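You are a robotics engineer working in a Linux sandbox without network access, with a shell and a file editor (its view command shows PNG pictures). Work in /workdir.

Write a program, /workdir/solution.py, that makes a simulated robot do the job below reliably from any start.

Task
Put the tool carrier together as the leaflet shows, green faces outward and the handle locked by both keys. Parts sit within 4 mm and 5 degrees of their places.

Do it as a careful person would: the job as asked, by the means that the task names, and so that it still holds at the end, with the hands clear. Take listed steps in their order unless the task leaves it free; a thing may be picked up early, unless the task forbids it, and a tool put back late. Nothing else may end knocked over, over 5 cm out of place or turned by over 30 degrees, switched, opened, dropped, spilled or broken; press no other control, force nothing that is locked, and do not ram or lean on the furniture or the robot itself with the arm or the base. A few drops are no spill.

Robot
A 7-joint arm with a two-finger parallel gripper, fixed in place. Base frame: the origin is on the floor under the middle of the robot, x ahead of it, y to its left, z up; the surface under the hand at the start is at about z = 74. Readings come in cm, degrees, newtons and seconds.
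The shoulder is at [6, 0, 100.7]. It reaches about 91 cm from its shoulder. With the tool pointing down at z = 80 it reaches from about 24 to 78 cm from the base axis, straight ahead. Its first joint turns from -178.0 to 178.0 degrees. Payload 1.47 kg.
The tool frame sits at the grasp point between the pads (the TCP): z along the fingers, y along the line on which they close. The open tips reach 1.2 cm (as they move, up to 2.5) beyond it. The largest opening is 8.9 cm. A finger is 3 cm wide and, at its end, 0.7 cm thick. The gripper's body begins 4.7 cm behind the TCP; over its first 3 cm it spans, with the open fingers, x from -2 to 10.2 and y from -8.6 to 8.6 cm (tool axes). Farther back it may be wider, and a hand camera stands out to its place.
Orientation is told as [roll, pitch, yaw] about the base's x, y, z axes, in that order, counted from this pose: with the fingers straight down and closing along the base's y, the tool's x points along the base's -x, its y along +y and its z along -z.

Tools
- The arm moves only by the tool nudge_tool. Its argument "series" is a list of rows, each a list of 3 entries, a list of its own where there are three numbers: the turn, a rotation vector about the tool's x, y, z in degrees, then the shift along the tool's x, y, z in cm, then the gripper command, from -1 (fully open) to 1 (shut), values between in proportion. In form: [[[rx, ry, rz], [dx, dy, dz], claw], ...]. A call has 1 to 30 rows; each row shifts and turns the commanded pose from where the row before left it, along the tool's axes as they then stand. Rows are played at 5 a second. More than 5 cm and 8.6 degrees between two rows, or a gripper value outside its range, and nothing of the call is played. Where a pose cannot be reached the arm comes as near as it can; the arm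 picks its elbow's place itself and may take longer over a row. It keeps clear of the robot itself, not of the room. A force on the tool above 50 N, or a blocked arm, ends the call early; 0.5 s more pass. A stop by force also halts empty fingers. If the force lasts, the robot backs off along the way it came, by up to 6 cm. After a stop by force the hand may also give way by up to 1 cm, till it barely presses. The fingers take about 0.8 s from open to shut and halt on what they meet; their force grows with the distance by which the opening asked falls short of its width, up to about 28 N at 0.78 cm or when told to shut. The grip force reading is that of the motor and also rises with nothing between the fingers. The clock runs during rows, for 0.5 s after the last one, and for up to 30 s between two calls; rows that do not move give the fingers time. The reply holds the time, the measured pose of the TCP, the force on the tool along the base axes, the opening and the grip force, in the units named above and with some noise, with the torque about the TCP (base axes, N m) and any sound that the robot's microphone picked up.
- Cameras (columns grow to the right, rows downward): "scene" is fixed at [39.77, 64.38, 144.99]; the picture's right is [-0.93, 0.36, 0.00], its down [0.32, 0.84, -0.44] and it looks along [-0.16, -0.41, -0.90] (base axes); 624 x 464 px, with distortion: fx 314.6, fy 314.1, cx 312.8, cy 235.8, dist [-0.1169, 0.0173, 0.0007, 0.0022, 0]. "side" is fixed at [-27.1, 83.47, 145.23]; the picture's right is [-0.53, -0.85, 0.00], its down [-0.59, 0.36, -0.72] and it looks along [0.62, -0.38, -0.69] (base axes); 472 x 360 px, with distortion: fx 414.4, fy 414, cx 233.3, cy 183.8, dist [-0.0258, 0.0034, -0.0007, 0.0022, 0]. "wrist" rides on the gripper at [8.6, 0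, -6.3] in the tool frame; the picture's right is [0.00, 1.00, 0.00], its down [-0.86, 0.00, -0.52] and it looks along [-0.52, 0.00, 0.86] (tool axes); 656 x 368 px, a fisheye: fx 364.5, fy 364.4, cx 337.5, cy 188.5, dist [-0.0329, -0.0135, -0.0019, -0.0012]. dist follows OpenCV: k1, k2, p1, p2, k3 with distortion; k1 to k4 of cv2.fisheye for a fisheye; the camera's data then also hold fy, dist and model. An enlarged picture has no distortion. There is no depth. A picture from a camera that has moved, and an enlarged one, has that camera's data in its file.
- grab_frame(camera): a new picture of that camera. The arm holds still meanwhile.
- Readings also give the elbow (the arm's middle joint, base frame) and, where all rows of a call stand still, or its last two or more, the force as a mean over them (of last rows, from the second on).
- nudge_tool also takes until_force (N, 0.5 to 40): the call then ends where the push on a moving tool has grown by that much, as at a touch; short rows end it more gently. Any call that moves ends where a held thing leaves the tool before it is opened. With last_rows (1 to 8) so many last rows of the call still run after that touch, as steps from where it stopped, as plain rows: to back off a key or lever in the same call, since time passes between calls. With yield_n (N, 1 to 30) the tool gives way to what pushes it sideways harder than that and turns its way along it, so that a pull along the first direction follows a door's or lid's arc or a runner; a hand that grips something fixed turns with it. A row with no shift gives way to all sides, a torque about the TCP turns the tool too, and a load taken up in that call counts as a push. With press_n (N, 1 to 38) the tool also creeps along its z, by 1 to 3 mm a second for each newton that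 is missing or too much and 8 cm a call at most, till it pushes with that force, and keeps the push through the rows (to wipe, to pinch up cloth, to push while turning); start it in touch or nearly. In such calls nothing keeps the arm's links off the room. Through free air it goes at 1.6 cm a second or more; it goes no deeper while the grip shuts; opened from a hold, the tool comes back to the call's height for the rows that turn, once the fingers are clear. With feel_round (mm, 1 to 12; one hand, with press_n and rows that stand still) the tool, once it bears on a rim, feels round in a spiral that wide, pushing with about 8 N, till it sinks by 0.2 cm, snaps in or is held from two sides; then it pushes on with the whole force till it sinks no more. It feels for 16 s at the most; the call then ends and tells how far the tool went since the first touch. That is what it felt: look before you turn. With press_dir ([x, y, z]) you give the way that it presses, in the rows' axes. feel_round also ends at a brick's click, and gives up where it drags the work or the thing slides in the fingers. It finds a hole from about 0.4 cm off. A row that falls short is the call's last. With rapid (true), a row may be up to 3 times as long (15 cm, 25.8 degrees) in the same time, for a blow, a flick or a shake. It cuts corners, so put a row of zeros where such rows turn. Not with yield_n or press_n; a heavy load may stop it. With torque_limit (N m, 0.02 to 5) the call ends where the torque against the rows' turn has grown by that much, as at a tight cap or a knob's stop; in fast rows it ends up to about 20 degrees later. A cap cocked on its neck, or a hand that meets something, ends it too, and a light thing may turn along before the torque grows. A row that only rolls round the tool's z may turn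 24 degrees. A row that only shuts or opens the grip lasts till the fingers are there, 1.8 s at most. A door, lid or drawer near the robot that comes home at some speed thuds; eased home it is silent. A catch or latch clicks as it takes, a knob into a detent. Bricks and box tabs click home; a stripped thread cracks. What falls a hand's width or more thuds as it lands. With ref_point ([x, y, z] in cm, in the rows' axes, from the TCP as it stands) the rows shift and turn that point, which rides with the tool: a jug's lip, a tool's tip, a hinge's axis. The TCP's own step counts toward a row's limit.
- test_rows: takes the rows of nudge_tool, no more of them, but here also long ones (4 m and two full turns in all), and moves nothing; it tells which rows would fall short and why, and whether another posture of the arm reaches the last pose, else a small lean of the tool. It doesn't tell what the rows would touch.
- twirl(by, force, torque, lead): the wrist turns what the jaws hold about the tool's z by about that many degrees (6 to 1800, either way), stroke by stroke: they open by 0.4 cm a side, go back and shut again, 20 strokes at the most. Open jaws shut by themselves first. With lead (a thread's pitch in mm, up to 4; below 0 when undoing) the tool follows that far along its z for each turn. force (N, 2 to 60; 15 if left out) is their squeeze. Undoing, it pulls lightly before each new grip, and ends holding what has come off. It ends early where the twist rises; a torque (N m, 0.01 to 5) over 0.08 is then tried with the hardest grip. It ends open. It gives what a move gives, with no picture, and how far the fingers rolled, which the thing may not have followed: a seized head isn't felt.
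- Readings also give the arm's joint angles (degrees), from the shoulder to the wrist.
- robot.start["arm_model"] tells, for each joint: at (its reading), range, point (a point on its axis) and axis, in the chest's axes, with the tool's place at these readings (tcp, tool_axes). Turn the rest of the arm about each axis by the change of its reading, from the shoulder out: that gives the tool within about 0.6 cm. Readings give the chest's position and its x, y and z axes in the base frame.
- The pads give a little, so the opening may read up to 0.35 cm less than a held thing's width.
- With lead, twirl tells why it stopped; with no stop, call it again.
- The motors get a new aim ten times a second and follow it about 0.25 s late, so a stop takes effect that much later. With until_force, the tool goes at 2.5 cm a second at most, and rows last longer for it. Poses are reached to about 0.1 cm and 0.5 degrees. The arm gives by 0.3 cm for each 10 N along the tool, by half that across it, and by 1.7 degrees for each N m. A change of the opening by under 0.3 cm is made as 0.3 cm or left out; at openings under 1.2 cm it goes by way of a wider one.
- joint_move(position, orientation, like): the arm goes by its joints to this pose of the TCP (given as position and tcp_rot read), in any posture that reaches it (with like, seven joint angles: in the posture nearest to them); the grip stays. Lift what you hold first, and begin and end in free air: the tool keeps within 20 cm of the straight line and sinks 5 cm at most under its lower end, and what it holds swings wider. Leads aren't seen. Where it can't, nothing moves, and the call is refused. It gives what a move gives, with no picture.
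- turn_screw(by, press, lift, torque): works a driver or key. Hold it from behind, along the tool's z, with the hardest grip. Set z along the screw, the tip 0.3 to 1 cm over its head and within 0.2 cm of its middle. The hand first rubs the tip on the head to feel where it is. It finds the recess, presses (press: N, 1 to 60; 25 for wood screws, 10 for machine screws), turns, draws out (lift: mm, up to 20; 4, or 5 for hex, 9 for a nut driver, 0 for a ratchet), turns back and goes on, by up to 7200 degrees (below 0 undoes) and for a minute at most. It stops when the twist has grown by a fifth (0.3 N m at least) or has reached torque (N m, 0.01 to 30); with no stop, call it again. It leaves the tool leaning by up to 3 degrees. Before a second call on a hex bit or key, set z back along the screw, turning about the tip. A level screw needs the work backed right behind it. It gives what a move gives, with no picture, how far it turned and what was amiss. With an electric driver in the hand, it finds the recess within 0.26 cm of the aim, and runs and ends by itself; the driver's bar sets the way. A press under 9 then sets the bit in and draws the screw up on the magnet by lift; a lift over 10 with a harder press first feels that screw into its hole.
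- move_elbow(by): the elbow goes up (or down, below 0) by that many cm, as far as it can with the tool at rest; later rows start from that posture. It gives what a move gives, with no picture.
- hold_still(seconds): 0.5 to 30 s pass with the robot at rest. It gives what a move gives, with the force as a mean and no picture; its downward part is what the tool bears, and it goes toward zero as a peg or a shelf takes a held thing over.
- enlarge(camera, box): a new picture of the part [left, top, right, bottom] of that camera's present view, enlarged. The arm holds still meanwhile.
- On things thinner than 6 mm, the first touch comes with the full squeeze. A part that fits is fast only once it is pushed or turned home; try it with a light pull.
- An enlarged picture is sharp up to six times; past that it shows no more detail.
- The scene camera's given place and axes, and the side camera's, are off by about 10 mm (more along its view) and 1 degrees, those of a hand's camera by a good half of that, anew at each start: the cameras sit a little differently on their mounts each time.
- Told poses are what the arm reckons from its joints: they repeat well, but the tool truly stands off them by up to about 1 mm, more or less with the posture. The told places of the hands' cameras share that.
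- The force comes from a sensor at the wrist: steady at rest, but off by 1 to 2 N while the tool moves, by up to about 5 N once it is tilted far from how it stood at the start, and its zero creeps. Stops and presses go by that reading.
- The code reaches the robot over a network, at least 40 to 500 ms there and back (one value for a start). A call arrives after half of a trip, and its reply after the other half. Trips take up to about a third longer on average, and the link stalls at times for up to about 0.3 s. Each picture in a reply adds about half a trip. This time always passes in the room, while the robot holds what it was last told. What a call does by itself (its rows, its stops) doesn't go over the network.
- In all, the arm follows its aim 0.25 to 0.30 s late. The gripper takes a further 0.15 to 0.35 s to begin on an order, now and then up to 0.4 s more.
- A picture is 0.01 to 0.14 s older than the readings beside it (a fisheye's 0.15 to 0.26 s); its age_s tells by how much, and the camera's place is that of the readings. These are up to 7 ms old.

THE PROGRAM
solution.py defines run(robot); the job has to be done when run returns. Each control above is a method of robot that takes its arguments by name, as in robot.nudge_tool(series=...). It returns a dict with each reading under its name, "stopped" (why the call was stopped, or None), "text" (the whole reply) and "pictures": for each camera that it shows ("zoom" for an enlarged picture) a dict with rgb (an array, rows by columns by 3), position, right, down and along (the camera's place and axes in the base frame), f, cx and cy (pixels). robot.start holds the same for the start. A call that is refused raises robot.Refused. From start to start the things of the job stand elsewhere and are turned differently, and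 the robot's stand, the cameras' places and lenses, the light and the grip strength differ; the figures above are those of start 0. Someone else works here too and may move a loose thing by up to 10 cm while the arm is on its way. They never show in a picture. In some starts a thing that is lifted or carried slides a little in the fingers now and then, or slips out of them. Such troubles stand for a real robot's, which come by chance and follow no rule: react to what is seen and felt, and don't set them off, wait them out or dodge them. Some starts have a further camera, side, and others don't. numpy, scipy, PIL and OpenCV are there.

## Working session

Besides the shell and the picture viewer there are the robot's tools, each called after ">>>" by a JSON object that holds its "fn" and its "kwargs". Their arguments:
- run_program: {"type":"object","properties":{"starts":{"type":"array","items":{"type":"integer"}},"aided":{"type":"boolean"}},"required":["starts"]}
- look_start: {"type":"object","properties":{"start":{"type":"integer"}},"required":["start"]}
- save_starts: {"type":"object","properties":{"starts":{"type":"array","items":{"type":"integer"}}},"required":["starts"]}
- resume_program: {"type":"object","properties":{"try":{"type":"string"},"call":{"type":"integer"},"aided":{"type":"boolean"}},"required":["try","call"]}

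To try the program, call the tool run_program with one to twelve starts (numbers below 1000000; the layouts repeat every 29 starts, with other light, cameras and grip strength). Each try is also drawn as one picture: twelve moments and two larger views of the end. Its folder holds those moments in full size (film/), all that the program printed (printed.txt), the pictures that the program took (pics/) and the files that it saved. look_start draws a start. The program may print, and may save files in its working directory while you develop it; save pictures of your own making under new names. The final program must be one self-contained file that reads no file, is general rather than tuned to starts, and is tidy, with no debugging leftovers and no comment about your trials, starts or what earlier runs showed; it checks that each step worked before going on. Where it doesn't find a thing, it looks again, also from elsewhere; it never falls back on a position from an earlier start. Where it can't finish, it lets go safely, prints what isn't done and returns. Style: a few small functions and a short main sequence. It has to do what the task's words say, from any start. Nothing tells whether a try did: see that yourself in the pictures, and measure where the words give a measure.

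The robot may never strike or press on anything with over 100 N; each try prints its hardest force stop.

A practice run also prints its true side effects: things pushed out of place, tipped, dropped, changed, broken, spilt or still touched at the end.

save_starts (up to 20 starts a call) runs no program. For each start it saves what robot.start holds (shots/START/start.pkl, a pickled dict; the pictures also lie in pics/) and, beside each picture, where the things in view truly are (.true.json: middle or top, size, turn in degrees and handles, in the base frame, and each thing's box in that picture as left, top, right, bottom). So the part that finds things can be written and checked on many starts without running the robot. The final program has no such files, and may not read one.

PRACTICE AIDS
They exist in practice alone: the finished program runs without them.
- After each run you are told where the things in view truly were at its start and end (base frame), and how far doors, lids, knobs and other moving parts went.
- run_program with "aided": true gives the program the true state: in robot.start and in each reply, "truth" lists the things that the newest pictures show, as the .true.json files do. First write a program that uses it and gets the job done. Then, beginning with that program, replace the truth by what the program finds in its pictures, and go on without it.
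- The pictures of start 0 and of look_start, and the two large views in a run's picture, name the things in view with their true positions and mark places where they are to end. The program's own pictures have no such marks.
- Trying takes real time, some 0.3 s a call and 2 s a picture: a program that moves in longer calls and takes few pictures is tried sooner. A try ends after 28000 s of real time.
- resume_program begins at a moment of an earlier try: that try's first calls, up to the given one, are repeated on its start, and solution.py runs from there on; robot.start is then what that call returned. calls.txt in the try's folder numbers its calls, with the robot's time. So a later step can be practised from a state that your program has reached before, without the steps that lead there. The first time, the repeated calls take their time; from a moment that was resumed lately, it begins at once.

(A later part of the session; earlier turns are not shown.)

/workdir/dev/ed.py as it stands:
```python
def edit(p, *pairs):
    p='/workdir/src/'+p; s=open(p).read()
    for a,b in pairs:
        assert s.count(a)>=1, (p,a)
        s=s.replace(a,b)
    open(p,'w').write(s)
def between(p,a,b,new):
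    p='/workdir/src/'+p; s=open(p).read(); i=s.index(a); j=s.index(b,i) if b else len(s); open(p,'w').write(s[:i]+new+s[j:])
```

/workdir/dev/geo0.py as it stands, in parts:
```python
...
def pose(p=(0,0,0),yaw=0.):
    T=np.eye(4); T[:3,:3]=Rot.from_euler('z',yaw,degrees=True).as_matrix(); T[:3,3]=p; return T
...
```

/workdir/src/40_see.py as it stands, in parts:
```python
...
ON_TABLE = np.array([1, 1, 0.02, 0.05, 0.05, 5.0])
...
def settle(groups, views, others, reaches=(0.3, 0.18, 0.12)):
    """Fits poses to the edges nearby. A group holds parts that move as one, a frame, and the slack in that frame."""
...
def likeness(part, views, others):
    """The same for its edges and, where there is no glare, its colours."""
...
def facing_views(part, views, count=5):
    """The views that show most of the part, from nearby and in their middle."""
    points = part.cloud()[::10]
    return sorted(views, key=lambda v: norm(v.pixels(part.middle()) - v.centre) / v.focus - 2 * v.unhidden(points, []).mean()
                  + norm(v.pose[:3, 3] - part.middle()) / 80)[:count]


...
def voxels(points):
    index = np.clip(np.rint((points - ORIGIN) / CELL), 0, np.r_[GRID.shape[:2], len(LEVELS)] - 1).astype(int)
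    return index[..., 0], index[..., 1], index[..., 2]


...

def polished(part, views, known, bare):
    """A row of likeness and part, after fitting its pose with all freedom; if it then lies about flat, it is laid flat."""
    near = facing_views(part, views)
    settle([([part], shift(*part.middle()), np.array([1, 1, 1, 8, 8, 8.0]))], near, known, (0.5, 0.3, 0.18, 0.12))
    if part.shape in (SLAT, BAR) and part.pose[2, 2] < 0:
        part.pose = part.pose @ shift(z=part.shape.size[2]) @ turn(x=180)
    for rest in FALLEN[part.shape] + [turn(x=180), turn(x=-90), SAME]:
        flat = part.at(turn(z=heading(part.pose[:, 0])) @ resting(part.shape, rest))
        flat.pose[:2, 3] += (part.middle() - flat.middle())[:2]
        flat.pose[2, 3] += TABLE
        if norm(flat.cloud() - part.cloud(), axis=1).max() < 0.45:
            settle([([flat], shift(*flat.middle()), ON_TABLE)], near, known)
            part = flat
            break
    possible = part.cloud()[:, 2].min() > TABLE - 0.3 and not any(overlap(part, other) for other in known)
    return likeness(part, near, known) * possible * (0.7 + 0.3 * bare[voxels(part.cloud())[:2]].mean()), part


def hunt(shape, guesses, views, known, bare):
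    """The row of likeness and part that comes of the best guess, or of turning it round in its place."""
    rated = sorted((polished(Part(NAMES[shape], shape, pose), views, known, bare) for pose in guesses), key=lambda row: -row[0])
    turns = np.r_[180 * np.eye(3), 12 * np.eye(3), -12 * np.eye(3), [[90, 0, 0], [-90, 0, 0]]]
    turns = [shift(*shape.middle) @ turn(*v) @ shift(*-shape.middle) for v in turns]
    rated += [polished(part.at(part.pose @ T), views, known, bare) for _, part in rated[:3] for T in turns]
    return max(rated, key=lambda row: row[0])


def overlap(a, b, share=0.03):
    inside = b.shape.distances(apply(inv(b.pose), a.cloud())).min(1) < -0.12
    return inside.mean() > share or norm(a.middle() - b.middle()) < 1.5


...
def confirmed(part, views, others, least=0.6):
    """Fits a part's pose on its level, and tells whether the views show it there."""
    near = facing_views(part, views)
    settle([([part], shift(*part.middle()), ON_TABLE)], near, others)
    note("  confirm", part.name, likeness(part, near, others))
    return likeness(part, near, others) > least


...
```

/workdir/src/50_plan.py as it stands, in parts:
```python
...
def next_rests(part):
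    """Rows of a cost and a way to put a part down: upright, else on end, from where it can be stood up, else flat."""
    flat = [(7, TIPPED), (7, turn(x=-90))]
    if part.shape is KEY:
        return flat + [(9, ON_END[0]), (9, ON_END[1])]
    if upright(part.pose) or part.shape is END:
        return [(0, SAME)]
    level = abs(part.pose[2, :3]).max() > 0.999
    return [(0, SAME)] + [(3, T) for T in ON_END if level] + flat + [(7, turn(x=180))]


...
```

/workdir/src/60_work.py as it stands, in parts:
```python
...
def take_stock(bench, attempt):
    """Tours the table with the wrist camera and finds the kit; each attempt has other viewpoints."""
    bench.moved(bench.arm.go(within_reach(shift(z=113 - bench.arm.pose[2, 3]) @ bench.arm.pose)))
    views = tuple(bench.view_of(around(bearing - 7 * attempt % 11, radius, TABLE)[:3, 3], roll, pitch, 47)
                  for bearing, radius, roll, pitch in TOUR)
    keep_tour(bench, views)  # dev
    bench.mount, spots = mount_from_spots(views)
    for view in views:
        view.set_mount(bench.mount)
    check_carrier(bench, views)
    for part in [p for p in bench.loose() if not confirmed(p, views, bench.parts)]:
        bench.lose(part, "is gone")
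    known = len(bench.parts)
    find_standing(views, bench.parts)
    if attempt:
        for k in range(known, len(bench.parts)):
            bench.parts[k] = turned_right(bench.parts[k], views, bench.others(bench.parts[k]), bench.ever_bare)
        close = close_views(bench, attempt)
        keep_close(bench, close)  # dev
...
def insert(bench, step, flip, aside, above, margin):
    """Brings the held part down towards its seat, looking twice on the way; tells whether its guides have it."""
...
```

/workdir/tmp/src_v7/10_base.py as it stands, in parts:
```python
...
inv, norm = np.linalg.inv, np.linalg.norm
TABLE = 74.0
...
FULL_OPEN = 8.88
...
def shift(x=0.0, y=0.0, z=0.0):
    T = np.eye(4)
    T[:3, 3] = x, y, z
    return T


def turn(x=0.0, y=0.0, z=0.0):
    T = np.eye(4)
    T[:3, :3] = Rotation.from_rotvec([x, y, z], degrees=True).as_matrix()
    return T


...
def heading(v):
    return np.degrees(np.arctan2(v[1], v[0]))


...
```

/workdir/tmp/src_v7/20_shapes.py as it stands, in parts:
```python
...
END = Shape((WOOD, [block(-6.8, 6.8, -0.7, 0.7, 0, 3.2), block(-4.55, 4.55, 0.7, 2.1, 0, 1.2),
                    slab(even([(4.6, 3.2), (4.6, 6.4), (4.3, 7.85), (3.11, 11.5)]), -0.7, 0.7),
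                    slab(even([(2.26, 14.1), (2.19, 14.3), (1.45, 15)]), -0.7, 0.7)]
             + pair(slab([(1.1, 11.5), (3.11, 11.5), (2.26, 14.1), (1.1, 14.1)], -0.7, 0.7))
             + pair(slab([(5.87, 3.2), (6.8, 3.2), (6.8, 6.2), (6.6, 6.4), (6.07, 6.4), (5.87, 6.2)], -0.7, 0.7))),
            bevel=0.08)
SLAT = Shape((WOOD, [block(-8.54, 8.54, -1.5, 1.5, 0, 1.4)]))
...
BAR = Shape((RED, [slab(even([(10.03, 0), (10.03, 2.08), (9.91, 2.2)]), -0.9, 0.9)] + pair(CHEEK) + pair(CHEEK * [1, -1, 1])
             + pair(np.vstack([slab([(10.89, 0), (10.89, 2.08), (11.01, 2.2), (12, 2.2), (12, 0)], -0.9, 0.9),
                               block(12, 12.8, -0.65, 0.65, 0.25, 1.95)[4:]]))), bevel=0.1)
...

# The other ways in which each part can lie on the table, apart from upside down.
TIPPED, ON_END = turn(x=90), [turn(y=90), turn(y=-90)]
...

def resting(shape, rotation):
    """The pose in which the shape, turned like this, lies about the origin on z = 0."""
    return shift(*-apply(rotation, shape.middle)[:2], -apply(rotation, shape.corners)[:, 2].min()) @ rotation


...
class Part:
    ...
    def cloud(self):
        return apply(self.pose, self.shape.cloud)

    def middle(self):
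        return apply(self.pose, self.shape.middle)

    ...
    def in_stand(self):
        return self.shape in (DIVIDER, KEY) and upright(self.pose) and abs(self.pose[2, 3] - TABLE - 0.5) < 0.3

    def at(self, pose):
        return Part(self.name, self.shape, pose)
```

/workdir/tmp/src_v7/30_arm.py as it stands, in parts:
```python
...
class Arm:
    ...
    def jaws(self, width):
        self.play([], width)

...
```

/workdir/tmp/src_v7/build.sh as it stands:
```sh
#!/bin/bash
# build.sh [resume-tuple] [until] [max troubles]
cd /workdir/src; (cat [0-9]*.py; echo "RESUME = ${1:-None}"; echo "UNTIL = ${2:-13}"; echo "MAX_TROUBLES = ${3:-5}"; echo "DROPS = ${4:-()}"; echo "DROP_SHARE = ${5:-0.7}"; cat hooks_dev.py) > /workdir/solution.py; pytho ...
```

View /workdir/tmp/m.png

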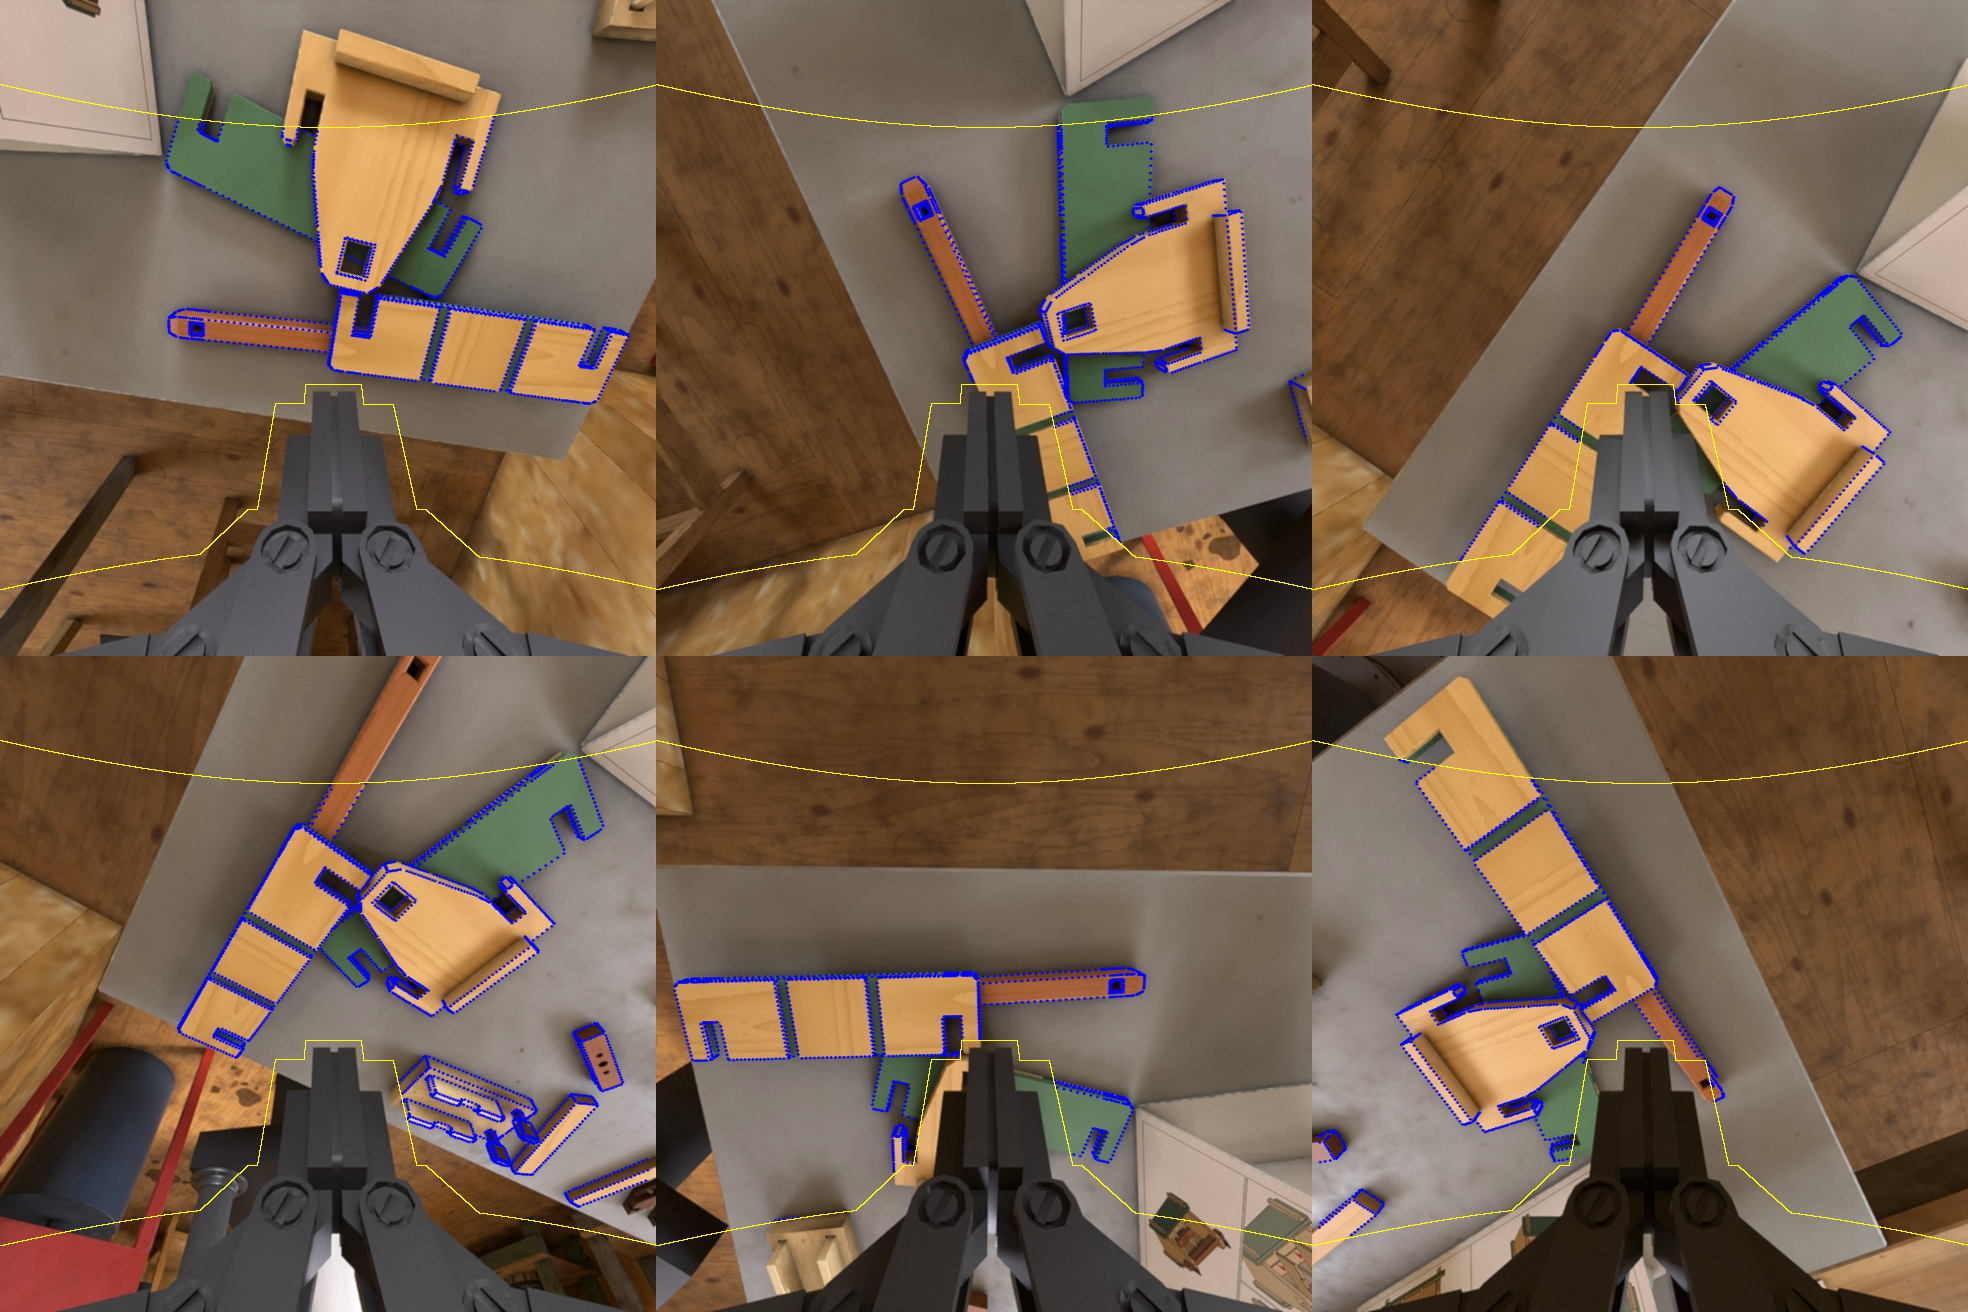

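```bash
cd /workdir; for s in 1 9 13; do echo "--- $s"; grep "TROUBLE\|STOCK\|^pick\|drag\|hemmed\|parking\|^hunt\|^carrier" runs/044_start$s/log.txt | head -$((s==13?70:16)) | sed 's/  */ /g; s/\[ /[/g' | cut -c1-130; done
```

```text
--- 1
parking slat 6.22
pick slat 0.00 [4.18 0. 3.04] [-0. -0. 1.] 5.00 0 [-16.26 40.56 77.06 4.05 -0.78 10.97]
TROUBLE 0 the slat slipped out of the fingers
parking slat 3.62
pick slat 0.00 [4.18 0. 3.04] [-0. -0. 1.] 5.00 0 [-28.47 55.25 77.05 -150.13 5.48 -9.54]
TROUBLE 0 the slat is not where it was
parking slat 7.47
pick slat 0.00 [4.18 0. 3.04] [-0. 0. 1.] 5.00 0 [-16.38 39.82 77.04 4.56 -0.87 10.96]
parking slat 4.03
pick slat 0.00 [-4.18 0. 3.04] [0. 0. 1.] 5.00 0 [-26.84 54.74 77.06 27.2 -5.03 9.78]
pick end 0.00 [0. 0. 13.53] [0. -0. 1.] 3.40 0 [-10.85 60.56 87.56 72.45 0. -0.02]
TROUBLE 0 the end slipped out of the fingers
pick end 0.00 [0. 0. 13.53] [0. 0. 1.] 3.40 0 [10.62 48.91 87.56 162.07 -0. 0.01]
pick end 0.00 [0. 0. 13.53] [0. 0. 1.] 3.40 0 [-14.4 59.34 87.52 -128.34 0. 0. ]
pick slat 0.10 [4.18 0. 3.04] [-0. -0. 1.] 5.00 0 [-25.14 61.5 77.04 -63.36 9.83 4.93]
pick slat 0.78 [4.18 0. 3.49] [0. 0. 1.] 5.00 0 [-38.67 57.83 77.5 -128.5 8.61 -6.85]
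--- 9
pick end 0.00 [0. 0. 13.53] [0. 0. 1.] 3.40 0 [68.94 62.7 87.55 -3.37 -0. 0. ]
TROUBLE 0 the end slipped out of the fingers
hunt [('side', (0.77)), ('end', (0.82)), ('handle bar', (0.72)), ('key', (0.78))]
hunt [('side', (0.87)), ('handle bar', (0.9))]
 STOCK end [22.44 69.49 77.67] [0.02 0.98 0.18] err 0.16 tilt 79.62 79
 STOCK side [17.11 72.55 76.16] [-0. 0.88 0.47] err 0.13 tilt 61.83 62
 STOCK side [16.87 61.49 75.23] [-0.01 -0.99 0.17] err 0.12 tilt 80.43 79
parking end 7.81
pick end 0.98 [0. 1.28 11.6 ] [0.02 0.98 0.18] 8.88 0 [79.07 73.92 78.98 -130.76 8.54 -5.99]
parking slat 4.91
pick slat 0.11 [-4.18 0. 3.04] [0. -0. 1.] 3.90 0 [11.18 49.81 77.05 68.7 -10.25 3.99]
TROUBLE 0 the slat is not where it was
 STOCK side [17.14 72.51 76.12] [-0. 0.88 0.47] err 0.19 tilt 61.83 62
 STOCK side [16.89 61.43 75.21] [-0.01 -0.99 0.17] err 0.10 tilt 80.43 79
parking slat 5.45
pick slat 0.06 [-4.18 0. 3.04] [-0. -0. 1.] 5.00 0 [16.38 53.79 77.04 63.53 -9.85 4.9 ]
--- 13
pick end 0.00 [0. 0. 13.53] [-0. 0. 1.] 3.40 0 [22.16 52.14 87.51 146.77 -0.02 0.01]
TROUBLE 0 the end slipped out of the fingers
parking slat 5.63
pick slat 0.00 [4.18 0. 3.04] [0. -0. 1.] 5.00 0 [9.54 55.52 77.04 -138.1 7.35 -8.19]
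TROUBLE 0 the slat slipped out of the fingers
parking slat 5.61
pick slat 0.00 [4.18 0. 3.04] [0. -0. 1.] 5.00 0 [10.84 56.84 77.05 -139.18 7.19 -8.33]
pick end 0.00 [0. 0. 13.53] [0. 0. 1.] 3.40 0 [-18.23 56.33 87.52 123.16 -0. 0.01]
pick end 0.00 [0. 0. 13.53] [0. 0. 1.] 3.40 0 [22.2 52.45 87.55 -33.89 -0.02 0.02]
pick slat 0.17 [4.18 0. 3.04] [-0. -0. 1.] 5.00 0 [-23.23 41.61 77.04 -104.29 10.66 -2.72]
pick slat 0.61 [4.18 0. 3.49] [-0. 0. 1.] 5.00 0 [-12.61 30.6 77.48 7.12 -1.37 10.91]
pick slat 0.61 [4.18 0. 3.49] [0. 0. 1.] 5.00 0 [52.96 47.66 77.49 -152.51 5.08 -9.76]
pick side 0.22 [0. 0. 5.68] [-0. 0. 1.] 3.20 0 [35.67 60.22 79.69 -21.95 -0.06 0. ]
TROUBLE 5 the side slipped out of the fingers
carrier [(0.78), (0.76), (0.63), (0.66), (0.66)]
pick side 0.22 [0. 0. 5.68] [0. 0. 1.] 3.20 0 [30.19 49.3 79.69 150.88 0. -0.04]
pick side 0.21 [0. 0. 5.68] [-0. 0. 1.] 3.20 0 [35.42 60.21 79.7 -21.49 -0.01 -0. ]
pick divider 1.80 [-3.06 0. 4.58] [0. -0. 1.] 2.80 0 [31.51 36.58 79.07 61.2 -21.91 12.05]
TROUBLE 7 the divider slipped out of the fingers
carrier [(0.8), (0.72), (0.66), (0.65), (0.73), (0.82), (0.77)]
hunt [('divider', (0.88)), ('key', (0.82))]
 STOCK divider [49.02 2.09 74.41] [-0. -1. 0.] err 0.12 tilt 90.00 90
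 STOCK key [42.07 6.97 77.44] [0.28 -0.27 0.92] err 0.15 tilt 22.93 22
parking divider inf
hemmed divider ['key']
parking key 12.32
pick key 1.88 [1.9 0. 4.99] [0.28 -0.27 0.92] 1.70 0 [13. 36.26 79.99 72.37 -37.79 -5.73]
TROUBLE 7 the key slipped out of the fingers
carrier [(0.8), (0.72), (0.76), (0.7), (0.68), (0.83), (0.82)]
hunt [('key', (0.79))]
 STOCK divider [49.01 2.09 74.41] [-0. -1. 0.] err 0.11 tilt 90.00 90
 STOCK key [39.81 2.81 75.08] [-0.69 -0.72 -0.03] err 0.12 tilt 91.63 90
parking divider 6.20
pick divider 1.83 [3.52 -2.58 1.9 ] [-0. -1. 0.] 4.70 0 [7.04 41.46 76.99 -65.2 -40.85 -18.88]
parking divider 1.00
pick divider 0.80 [3.58 0. 4.52] [1. 0. 0.] 2.80 0 [-19.99 36.76 82.58 -116.46 40.29 -20.05]
pick divider 0.89 [3.26 0. 4.6 ] [0. 0. 1.] 2.80 0 [-20.88 36.48 78.6 64.43 27.06 -12.95]
pick divider 1.50 [-3.06 0. 4.58] [0. -0. 1.] 2.80 0 [28.21 40.85 79.08 -115.52 -22.56 10.78]
pick bit holder 0.95 [1.02 0. 2.89] [-0. 0. 1.] 4.40 0 [1.71 28.39 76.88 -3.57 -0.32 -5. ]
TROUBLE 9 the bit holder slipped out of the fingers
carrier [(0.79), (0.79), (0.51), (0.39), (0.6), (0.8), (0.82), (0.77), (0.78)]
hunt [('key', (0.83))]
 STOCK bit holder [42.3 -4.48 74.8 ] [-0. -0. -1.] err 0.10 tilt 180.00 180
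 STOCK key [39.51 2.3 74.4 ] [-0. 1. -0.] err 0.15 tilt 90.00 90
parking bit holder 4.74
pick bit holder 0.80 [0.68 0. -1.53] [-0. -0. -1.] 4.40 0 [-7.97 36.24 77.12 61.15 39.42 -21.71]
parking bit holder 1.03
pick bit holder 0.82 [0.76 0. 3.02] [1. 0. 0.] 4.40 0 [-15.06 38.82 79.76 -66.92 34.96 14.9 ]
pick bit holder 0.01 [0.94 0. 3. ] [0. 0. 1.] 4.40 0 [-15.45 37.54 77. 61.24 8.77 -4.81]
pick handle bar 0.27 [-4.33 0. 3.18] [0. 0. 1.] 3.80 0 [49.31 61.54 77.21 -48.04 -29.76 -26.76]
TROUBLE 10 the handle bar slipped out of the fingers
carrier [(0.82), (0.72), (0.46), (0.42), (0.47), (0.84), (0.77), (0.76), (0.73), (0.73)]
 STOCK key [39.49 2.3 74.4 ] [-0. 1. -0.] err 0.13 tilt 90.00 90
pick handle bar 0.41 [4.49 0. 3.13] [-0. 0. 1.] 2.70 0 [49.99 61.03 77.14 -48.78 -33.85 -29.65]
pick key 0.81 [0. 0. 7.01] [0. -0. 1.] 2.80 0 [12.89 32.55 81.49 80. 0. 0.01]
parking key 8.53
pick key 0.47 [0. 1.94 2.8 ] [-0. 1. -0.] 7.60 0 [3.92 33.57 76.34 80.56 0. -0. ]
pick key 1.34 [0. 2.71 5. ] [0. 1. 0.] 4.40 0 [-2.7 35.07 77.11 -93.59 -37.93 2.38]
```

```bash
cd /workdir; python3 - <<'E'
import sys; sys.path.insert(0,'dev')
from ed import *
between('40_see.py','def polished(','def hunt(','''def laid_level(part):
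    """The part in the nearest of the ways in which it can lie on the table or stand in the stand."""
    rests = [resting(part.shape, T) for T in LYING + [turn(x=-95.8)] * (part.shape is END)] + [shift(z=0.5)]
    options = [part.at(shift(z=TABLE) @ turn(z=heading(part.pose[:, 0])) @ rest) for rest in rests]
    for level in options:
        level.pose[:2, 3] += (part.middle() - level.middle())[:2]
    return min(options, key=lambda level: norm(level.cloud() - part.cloud(), axis=1).max())


def polished(part, views, known, bare):
    """A row of likeness and part, after fitting its pose with all freedom; if it then lies about level, it is laid level."""
    near = facing_views(part, views)
    settle([([part], shift(*part.middle()), np.array([1, 1, 1, 8, 8, 8.0]))], near, known, (0.5, 0.3, 0.18, 0.12))
    if part.shape in (SLAT, BAR) and part.pose[2, 2] < 0:
        part.pose = part.pose @ shift(z=part.shape.size[2]) @ turn(x=180)
    level = laid_level(part)
    if norm(level.cloud() - part.cloud(), axis=1).max() < 0.4:
        settle([([level], shift(*level.middle()), ON_TABLE)], near, known)
        part = level
    possible = part.cloud()[:, 2].min() > TABLE - 0.3 and not any(overlap(part, other) for other in known)
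    return likeness(part, near, known) * possible * (0.7 + 0.3 * bare[voxels(part.cloud())[:2]].mean()), part


''')
between('20_shapes.py','# The other ways in which','def resting(','''# The ways in which a part can lie: upright, upside down and flat; and how it stands on end.
LYING, ON_END = [turn(x=angle) for angle in (0, 180, 90, -90)], [turn(y=90), turn(y=-90)]


''')
edit('50_plan.py',("flat = [(7, TIPPED), (7, turn(x=-90))]","flat = [(7, T) for T in LYING[2:]]"),("flat + [(7, turn(x=180))]","flat + [(7, LYING[1])]"))
edit('60_work.py',("if not confirmed(p, views, bench.parts)]:","if not confirmed(p, views, bench.parts, 0.4 if p.in_stand() else 0.6)]:"),
("113 - bench.arm.pose[2, 3]) @ bench.arm.pose)))\n","113 - bench.arm.pose[2, 3]) @ bench.arm.pose)))\n    bench.arm.jaws(FULL_OPEN)\n"))
E
grep -n "TIPPED\|FALLEN" src/[0-9]*.py; bash src/build.sh None 13 16 "('end','slat','side','divider','bit holder','handle bar','key')" 0.6
```

```text
(no output)
```

>>> {"fn": "run_program", "kwargs": {"starts": [5,9,18,20], "aided": true}}

```text
start 5: the program ran to its end; ended at 2724 s after 1092 calls; force stops 0; side effects: none; picture: runs/045_start5/film.png
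truly, at the start (base frame, cm): carrier end middle [30.6, 50.0, 81.5], turned -40.0 degrees; carrier end middle [56.9, 29.3, 81.5], turned -135.0 degrees; floor slat middle [54.2, 40.4, 74.7], turned -33.0 degrees; floor slat middle [39.3, 21.6, 74.7], turned 71.0 degrees; floor slat middle [52.7, 7.7, 74.7], turned -139.0 degrees; carrier side middle [24.9, 58.0, 77.2], turned 22.0 degrees; carrier divider middle [23.5, 31.7, 76.4], turned 52.0 degrees; handle key middle [30.4, 26.3, 77.3], turned 52.0 degrees; carrier side middle [10.7, 55.3, 77.2], turned -132.0 degrees; carrier divider middle [26.4, 35.5, 76.4], turned 52.0 degrees; handle key middle [33.4, 30.1, 77.3], turned 52.0 degrees; bit holder middle [42.0, 37.2, 74.8], turned -64.0 degrees; handle bar middle [15.2, 66.7, 75.1], turned 49.0 degrees; slotted stand middle [26.9, 32.1, 74.9], turned -38.0 degrees
truly, at the end (base frame, cm): carrier end middle [63.1, 20.2, 75.4], turned 132.0 degrees; carrier end middle [79.9, 14.0, 81.5], turned -130.0 degrees; floor slat middle [54.2, 40.4, 74.7], turned -33.0 degrees; floor slat middle [44.0, 15.1, 74.7], turned 18.0 degrees; floor slat middle [53.4, 6.8, 74.7], turned -147.0 degrees; carrier side middle [24.2, 60.8, 74.6], turned 31.0 degrees; carrier divider middle [23.5, 31.7, 76.4], turned 52.0 degrees; handle key middle [30.4, 26.3, 77.3], turned 52.0 degrees; carrier side middle [8.6, 57.2, 76.4], turned -132.0 degrees; carrier divider middle [26.4, 35.5, 76.4], turned 52.0 degrees; handle key middle [33.4, 30.1, 77.3], turned 52.0 degrees; bit holder middle [71.1, 12.3, 74.8], turned -128.0 degrees; handle bar middle [15.1, 66.9, 75.1], turned 48.0 degrees; walnut rail middle [61.6, 4.0, 74.9], turned 35.0 degrees; soccer ball middle [81.6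, 37.5, 84.2], turned -64.0 degrees; walnut rail middle [80.7, 7.8, 74.9], turned -40.0 degrees
Step 1: the end slipped out of the fingers.
Step 1: the end is not in the fingers.
Step 1: the end is not in the fingers.
Step 1: the end is not in the fingers.
Step 1: the end is not in the fingers.
Step 1: the end is not in the fingers.
Step 1: the end is not in the fingers.
Step 1: the end is not in the fingers.
Step 1: the end is not in the fingers.
Step 1: the end is not in the fingers.
Step 1: the end is not in the fingers.
Step 1: the end is not in the fingers.
Step 1: the end is not in the fingers.
Step 1: the end is not in the fingers.
Step 1: the end is not in the fingers.
Step 1: the end slipped out of the fingers.

start 9: the program ran to its end; ended at 3048 s after 1315 calls; force stops 0; side effects: tt divider0 on the floor; picture: runs/045_start9/film.png
truly, at the start (base frame, cm): carrier end middle [29.1, 58.2, 81.5], turned -24.0 degrees; carrier end middle [61.9, 29.8, 81.5], turned -119.0 degrees; floor slat middle [37.8, 47.4, 74.7], turned 36.0 degrees; floor slat middle [44.3, 23.3, 74.7], turned 3.0 degrees; floor slat middle [55.5, 13.8, 74.7], turned 80.0 degrees; carrier side middle [18.7, 59.3, 77.2], turned 38.0 degrees; carrier divider middle [19.5, 40.5, 76.4], turned 51.0 degrees; handle key middle [26.3, 34.9, 77.3], turned 51.0 degrees; carrier side middle [19.6, 70.5, 77.2], turned -125.0 degrees; carrier divider middle [22.5, 44.2, 76.4], turned 51.0 degrees; handle key middle [29.3, 38.6, 77.3], turned 51.0 degrees; bit holder middle [40.1, 36.7, 74.8], turned -163.0 degrees; handle bar middle [6.9, 66.9, 75.1], turned 42.0 degrees; slotted stand middle [22.9, 40.8, 74.9], turned -39.0 degrees; carrier leaflet middle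 [55.6, 62.5, 87.3], turned -38.0 degrees
truly, at the end (base frame, cm): carrier end middle [55.9, 34.2, 81.5], turned -43.0 degrees; carrier end middle [69.0, 23.0, 81.5], turned 137.0 degrees; floor slat middle [60.5, 26.5, 75.9], turned 139.0 degrees; floor slat middle [62.5, 28.7, 75.9], turned -41.0 degrees; floor slat middle [64.6, 30.9, 75.9], turned -41.0 degrees; carrier side middle [58.9, 24.8, 77.2], turned -41.0 degrees; carrier divider middle [-17.5, 32.6, 0.4], turned 104.0 degrees; handle key middle [26.3, 34.9, 77.3], turned 51.0 degrees; carrier side middle [66.0, 32.4, 77.3], turned 139.0 degrees; carrier divider middle [65.0, 26.4, 78.5], turned 137.0 degrees; handle key middle [29.3, 38.6, 77.3], turned 51.0 degrees; bit holder middle [40.1, 36.7, 74.8], turned -163.0 degrees; handle bar middle [6.9, 66.9, 75.1], turned 42.0 degrees; carrier leaflet middle [57.4, 64.0, 87.3], turned -36.0 degrees; soccer ball middle [82.2, 42.9, 84.2], turned -60.0 degrees; blue bench tray middle [87.7, 43.0, 75.1], turned -46.0 degrees
Step 1: the end slipped out of the fingers.
Step 3: the slat slipped out of the fingers.
Step 5: the slat is not where it was.
Step 6: the side slipped out of the fingers.
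Step 8: the divider slipped out of the fingers.
Step 9: the divider was not found.
Step 9: the divider was not found.
Step 9: the divider was not found.
Step 9: the divider is not where it was.
Step 9: the divider had to be drawn free.
Step 9: the divider had to be drawn free.
Step 9: the divider had to be drawn free.
Step 9: the divider had to be drawn free.
Step 9: the divider had to be drawn free.
Step 9: the divider is not where it was.
Step 9: the divider had to be drawn free.

start 18: the program ran to its end; ended at 3037 s after 1229 calls; force stops 0; side effects: tt divider1 is still touched; picture: runs/045_start18/film.png
truly, at the start (base frame, cm): carrier end middle [37.3, 50.4, 81.5], turned -47.0 degrees; carrier end middle [70.4, 29.7, 81.5], turned -138.0 degrees; floor slat middle [54.7, 42.1, 74.7], turned 145.0 degrees; floor slat middle [57.7, 25.3, 74.7], turned 40.0 degrees; floor slat middle [55.9, 10.1, 74.7], turned 54.0 degrees; carrier side middle [21.6, 51.6, 77.2], turned 44.0 degrees; carrier divider middle [25.6, 38.2, 76.4], turned 24.0 degrees; handle key middle [29.2, 30.2, 77.3], turned 24.0 degrees; carrier side middle [21.5, 60.2, 77.2], turned -148.0 degrees; carrier divider middle [30.0, 40.2, 76.4], turned 24.0 degrees; handle key middle [33.6, 32.1, 77.3], turned 24.0 degrees; bit holder middle [41.6, 26.9, 74.8], turned 122.0 degrees; handle bar middle [15.2, 63.0, 75.1], turned 47.0 degrees; slotted stand middle [28.8, 37.0, 74.9], turned -66.0 degrees
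truly, at the end (base frame, cm): carrier end middle [56.9, 11.5, 81.5], turned 92.0 degrees; carrier end middle [56.0, 28.7, 81.5], turned -88.0 degrees; floor slat middle [59.3, 20.2, 75.9], turned -87.0 degrees; floor slat middle [53.3, 20.0, 75.9], turned -87.0 degrees; floor slat middle [56.3, 20.1, 75.9], turned -87.0 degrees; carrier side middle [51.2, 19.9, 77.2], turned -87.0 degrees; carrier divider middle [25.4, 38.3, 76.4], turned 24.0 degrees; handle key middle [29.4, 30.4, 77.3], turned 24.0 degrees; carrier side middle [61.7, 20.3, 77.2], turned 93.0 degrees; carrier divider middle [27.6, 39.3, 76.3], turned 87.0 degrees; handle key middle [33.8, 32.3, 77.3], turned 24.0 degrees; bit holder middle [41.6, 26.9, 74.8], turned 122.0 degrees; handle bar middle [15.2, 63.0, 75.1], turned 47.0 degrees; slotted stand middle [28.6, 37.0, 74.9], turned -66.0 degrees; carrier leaflet middle [60.4, 59.1, 87.3], turned -46.0 degrees
Step 1: the slat slipped out of the fingers.
Step 1: the end slipped out of the fingers.
Step 6: the side slipped out of the fingers.
Step 7: the side slipped out of the fingers.
Step 8: the divider slipped out of the fingers.
Step 8: the divider is in the way of the fingers.
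Step 8: the divider is in the way of the fingers.
Step 8: the divider had to be drawn free.
Step 8: the divider had to be drawn free.
Step 8: the divider had to be drawn free.
Step 8: the divider had to be drawn free.
Step 8: the divider had to be drawn free.
Step 8: the divider had to be drawn free.
Step 8: the divider is in the way of the fingers.
Step 8: the divider is in the way of the fingers.
Step 8: the divider is in the way of the fingers.

start 20: the program ran to its end; ended at 3078 s after 1191 calls; force stops 0; side effects: none; picture: runs/045_start20/film.png
truly, at the start (base frame, cm): carrier end middle [41.2, 54.0, 81.5], turned -42.0 degrees; carrier end middle [69.0, 31.6, 81.5], turned -119.0 degrees; floor slat middle [52.1, 21.9, 74.7], turned 66.0 degrees; floor slat middle [56.8, 45.1, 74.7], turned -4.0 degrees; floor slat middle [64.1, 14.5, 74.7], turned 34.0 degrees; carrier side middle [25.0, 58.8, 77.2], turned 37.0 degrees; carrier divider middle [29.8, 38.5, 76.4], turned 37.0 degrees; handle key middle [35.1, 31.5, 77.3], turned 37.0 degrees; carrier side middle [19.3, 63.5, 77.2], turned -137.0 degrees; carrier divider middle [33.6, 41.4, 76.4], turned 37.0 degrees; handle key middle [38.9, 34.4, 77.3], turned 37.0 degrees; bit holder middle [46.4, 31.5, 74.8], turned 57.0 degrees; handle bar middle [27.8, 52.5, 75.1], turned 48.0 degrees
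truly, at the end (base frame, cm): carrier end middle [58.2, 40.3, 81.5], turned 147.0 degrees; carrier end middle [44.1, 50.1, 81.5], turned -33.0 degrees; floor slat middle [49.5, 42.7, 75.9], turned -35.0 degrees; floor slat middle [52.8, 47.7, 75.9], turned 145.0 degrees; floor slat middle [51.2, 45.2, 75.9], turned 145.0 degrees; carrier side middle [48.3, 40.8, 77.2], turned -35.0 degrees; carrier divider middle [39.6, 43.1, 74.4], turned 82.0 degrees; handle key middle [35.1, 31.5, 77.3], turned 37.0 degrees; carrier side middle [54.0, 49.5, 77.2], turned 145.0 degrees; carrier divider middle [54.0, 43.2, 78.5], turned 147.0 degrees; handle key middle [38.9, 34.4, 77.3], turned 37.0 degrees; bit holder middle [46.4, 31.5, 74.8], turned 57.0 degrees; handle bar middle [27.8, 52.5, 75.1], turned 48.0 degrees; slotted stand middle [33.1, 38.0, 74.9], turned -53.0 degrees; carrier leaflet middle [63.9, 69.9, 87.3], turned -37.0 degrees; soccer ball middle [83.3, 43.4, 84.2], turned -71.0 degrees
Step 1: the slat slipped out of the fingers.
Step 1: the end slipped out of the fingers.
Step 6: the side slipped out of the fingers.
Step 8: the divider slipped out of the fingers.
Step 8: the divider had to be drawn free.
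Step 8: the divider had to be drawn free.
Step 8: the divider had to be drawn free.
Step 8: the divider had to be drawn free.
Step 8: the divider had to be drawn free.
Step 8: the divider had to be drawn free.
Step 9: the divider was not found.
Step 9: the divider had to be drawn free.
Step 9: the divider had to be drawn free.
Step 9: the divider had to be drawn free.
Step 9: the divider had to be drawn free.
Step 9: the divider had to be drawn free.
```

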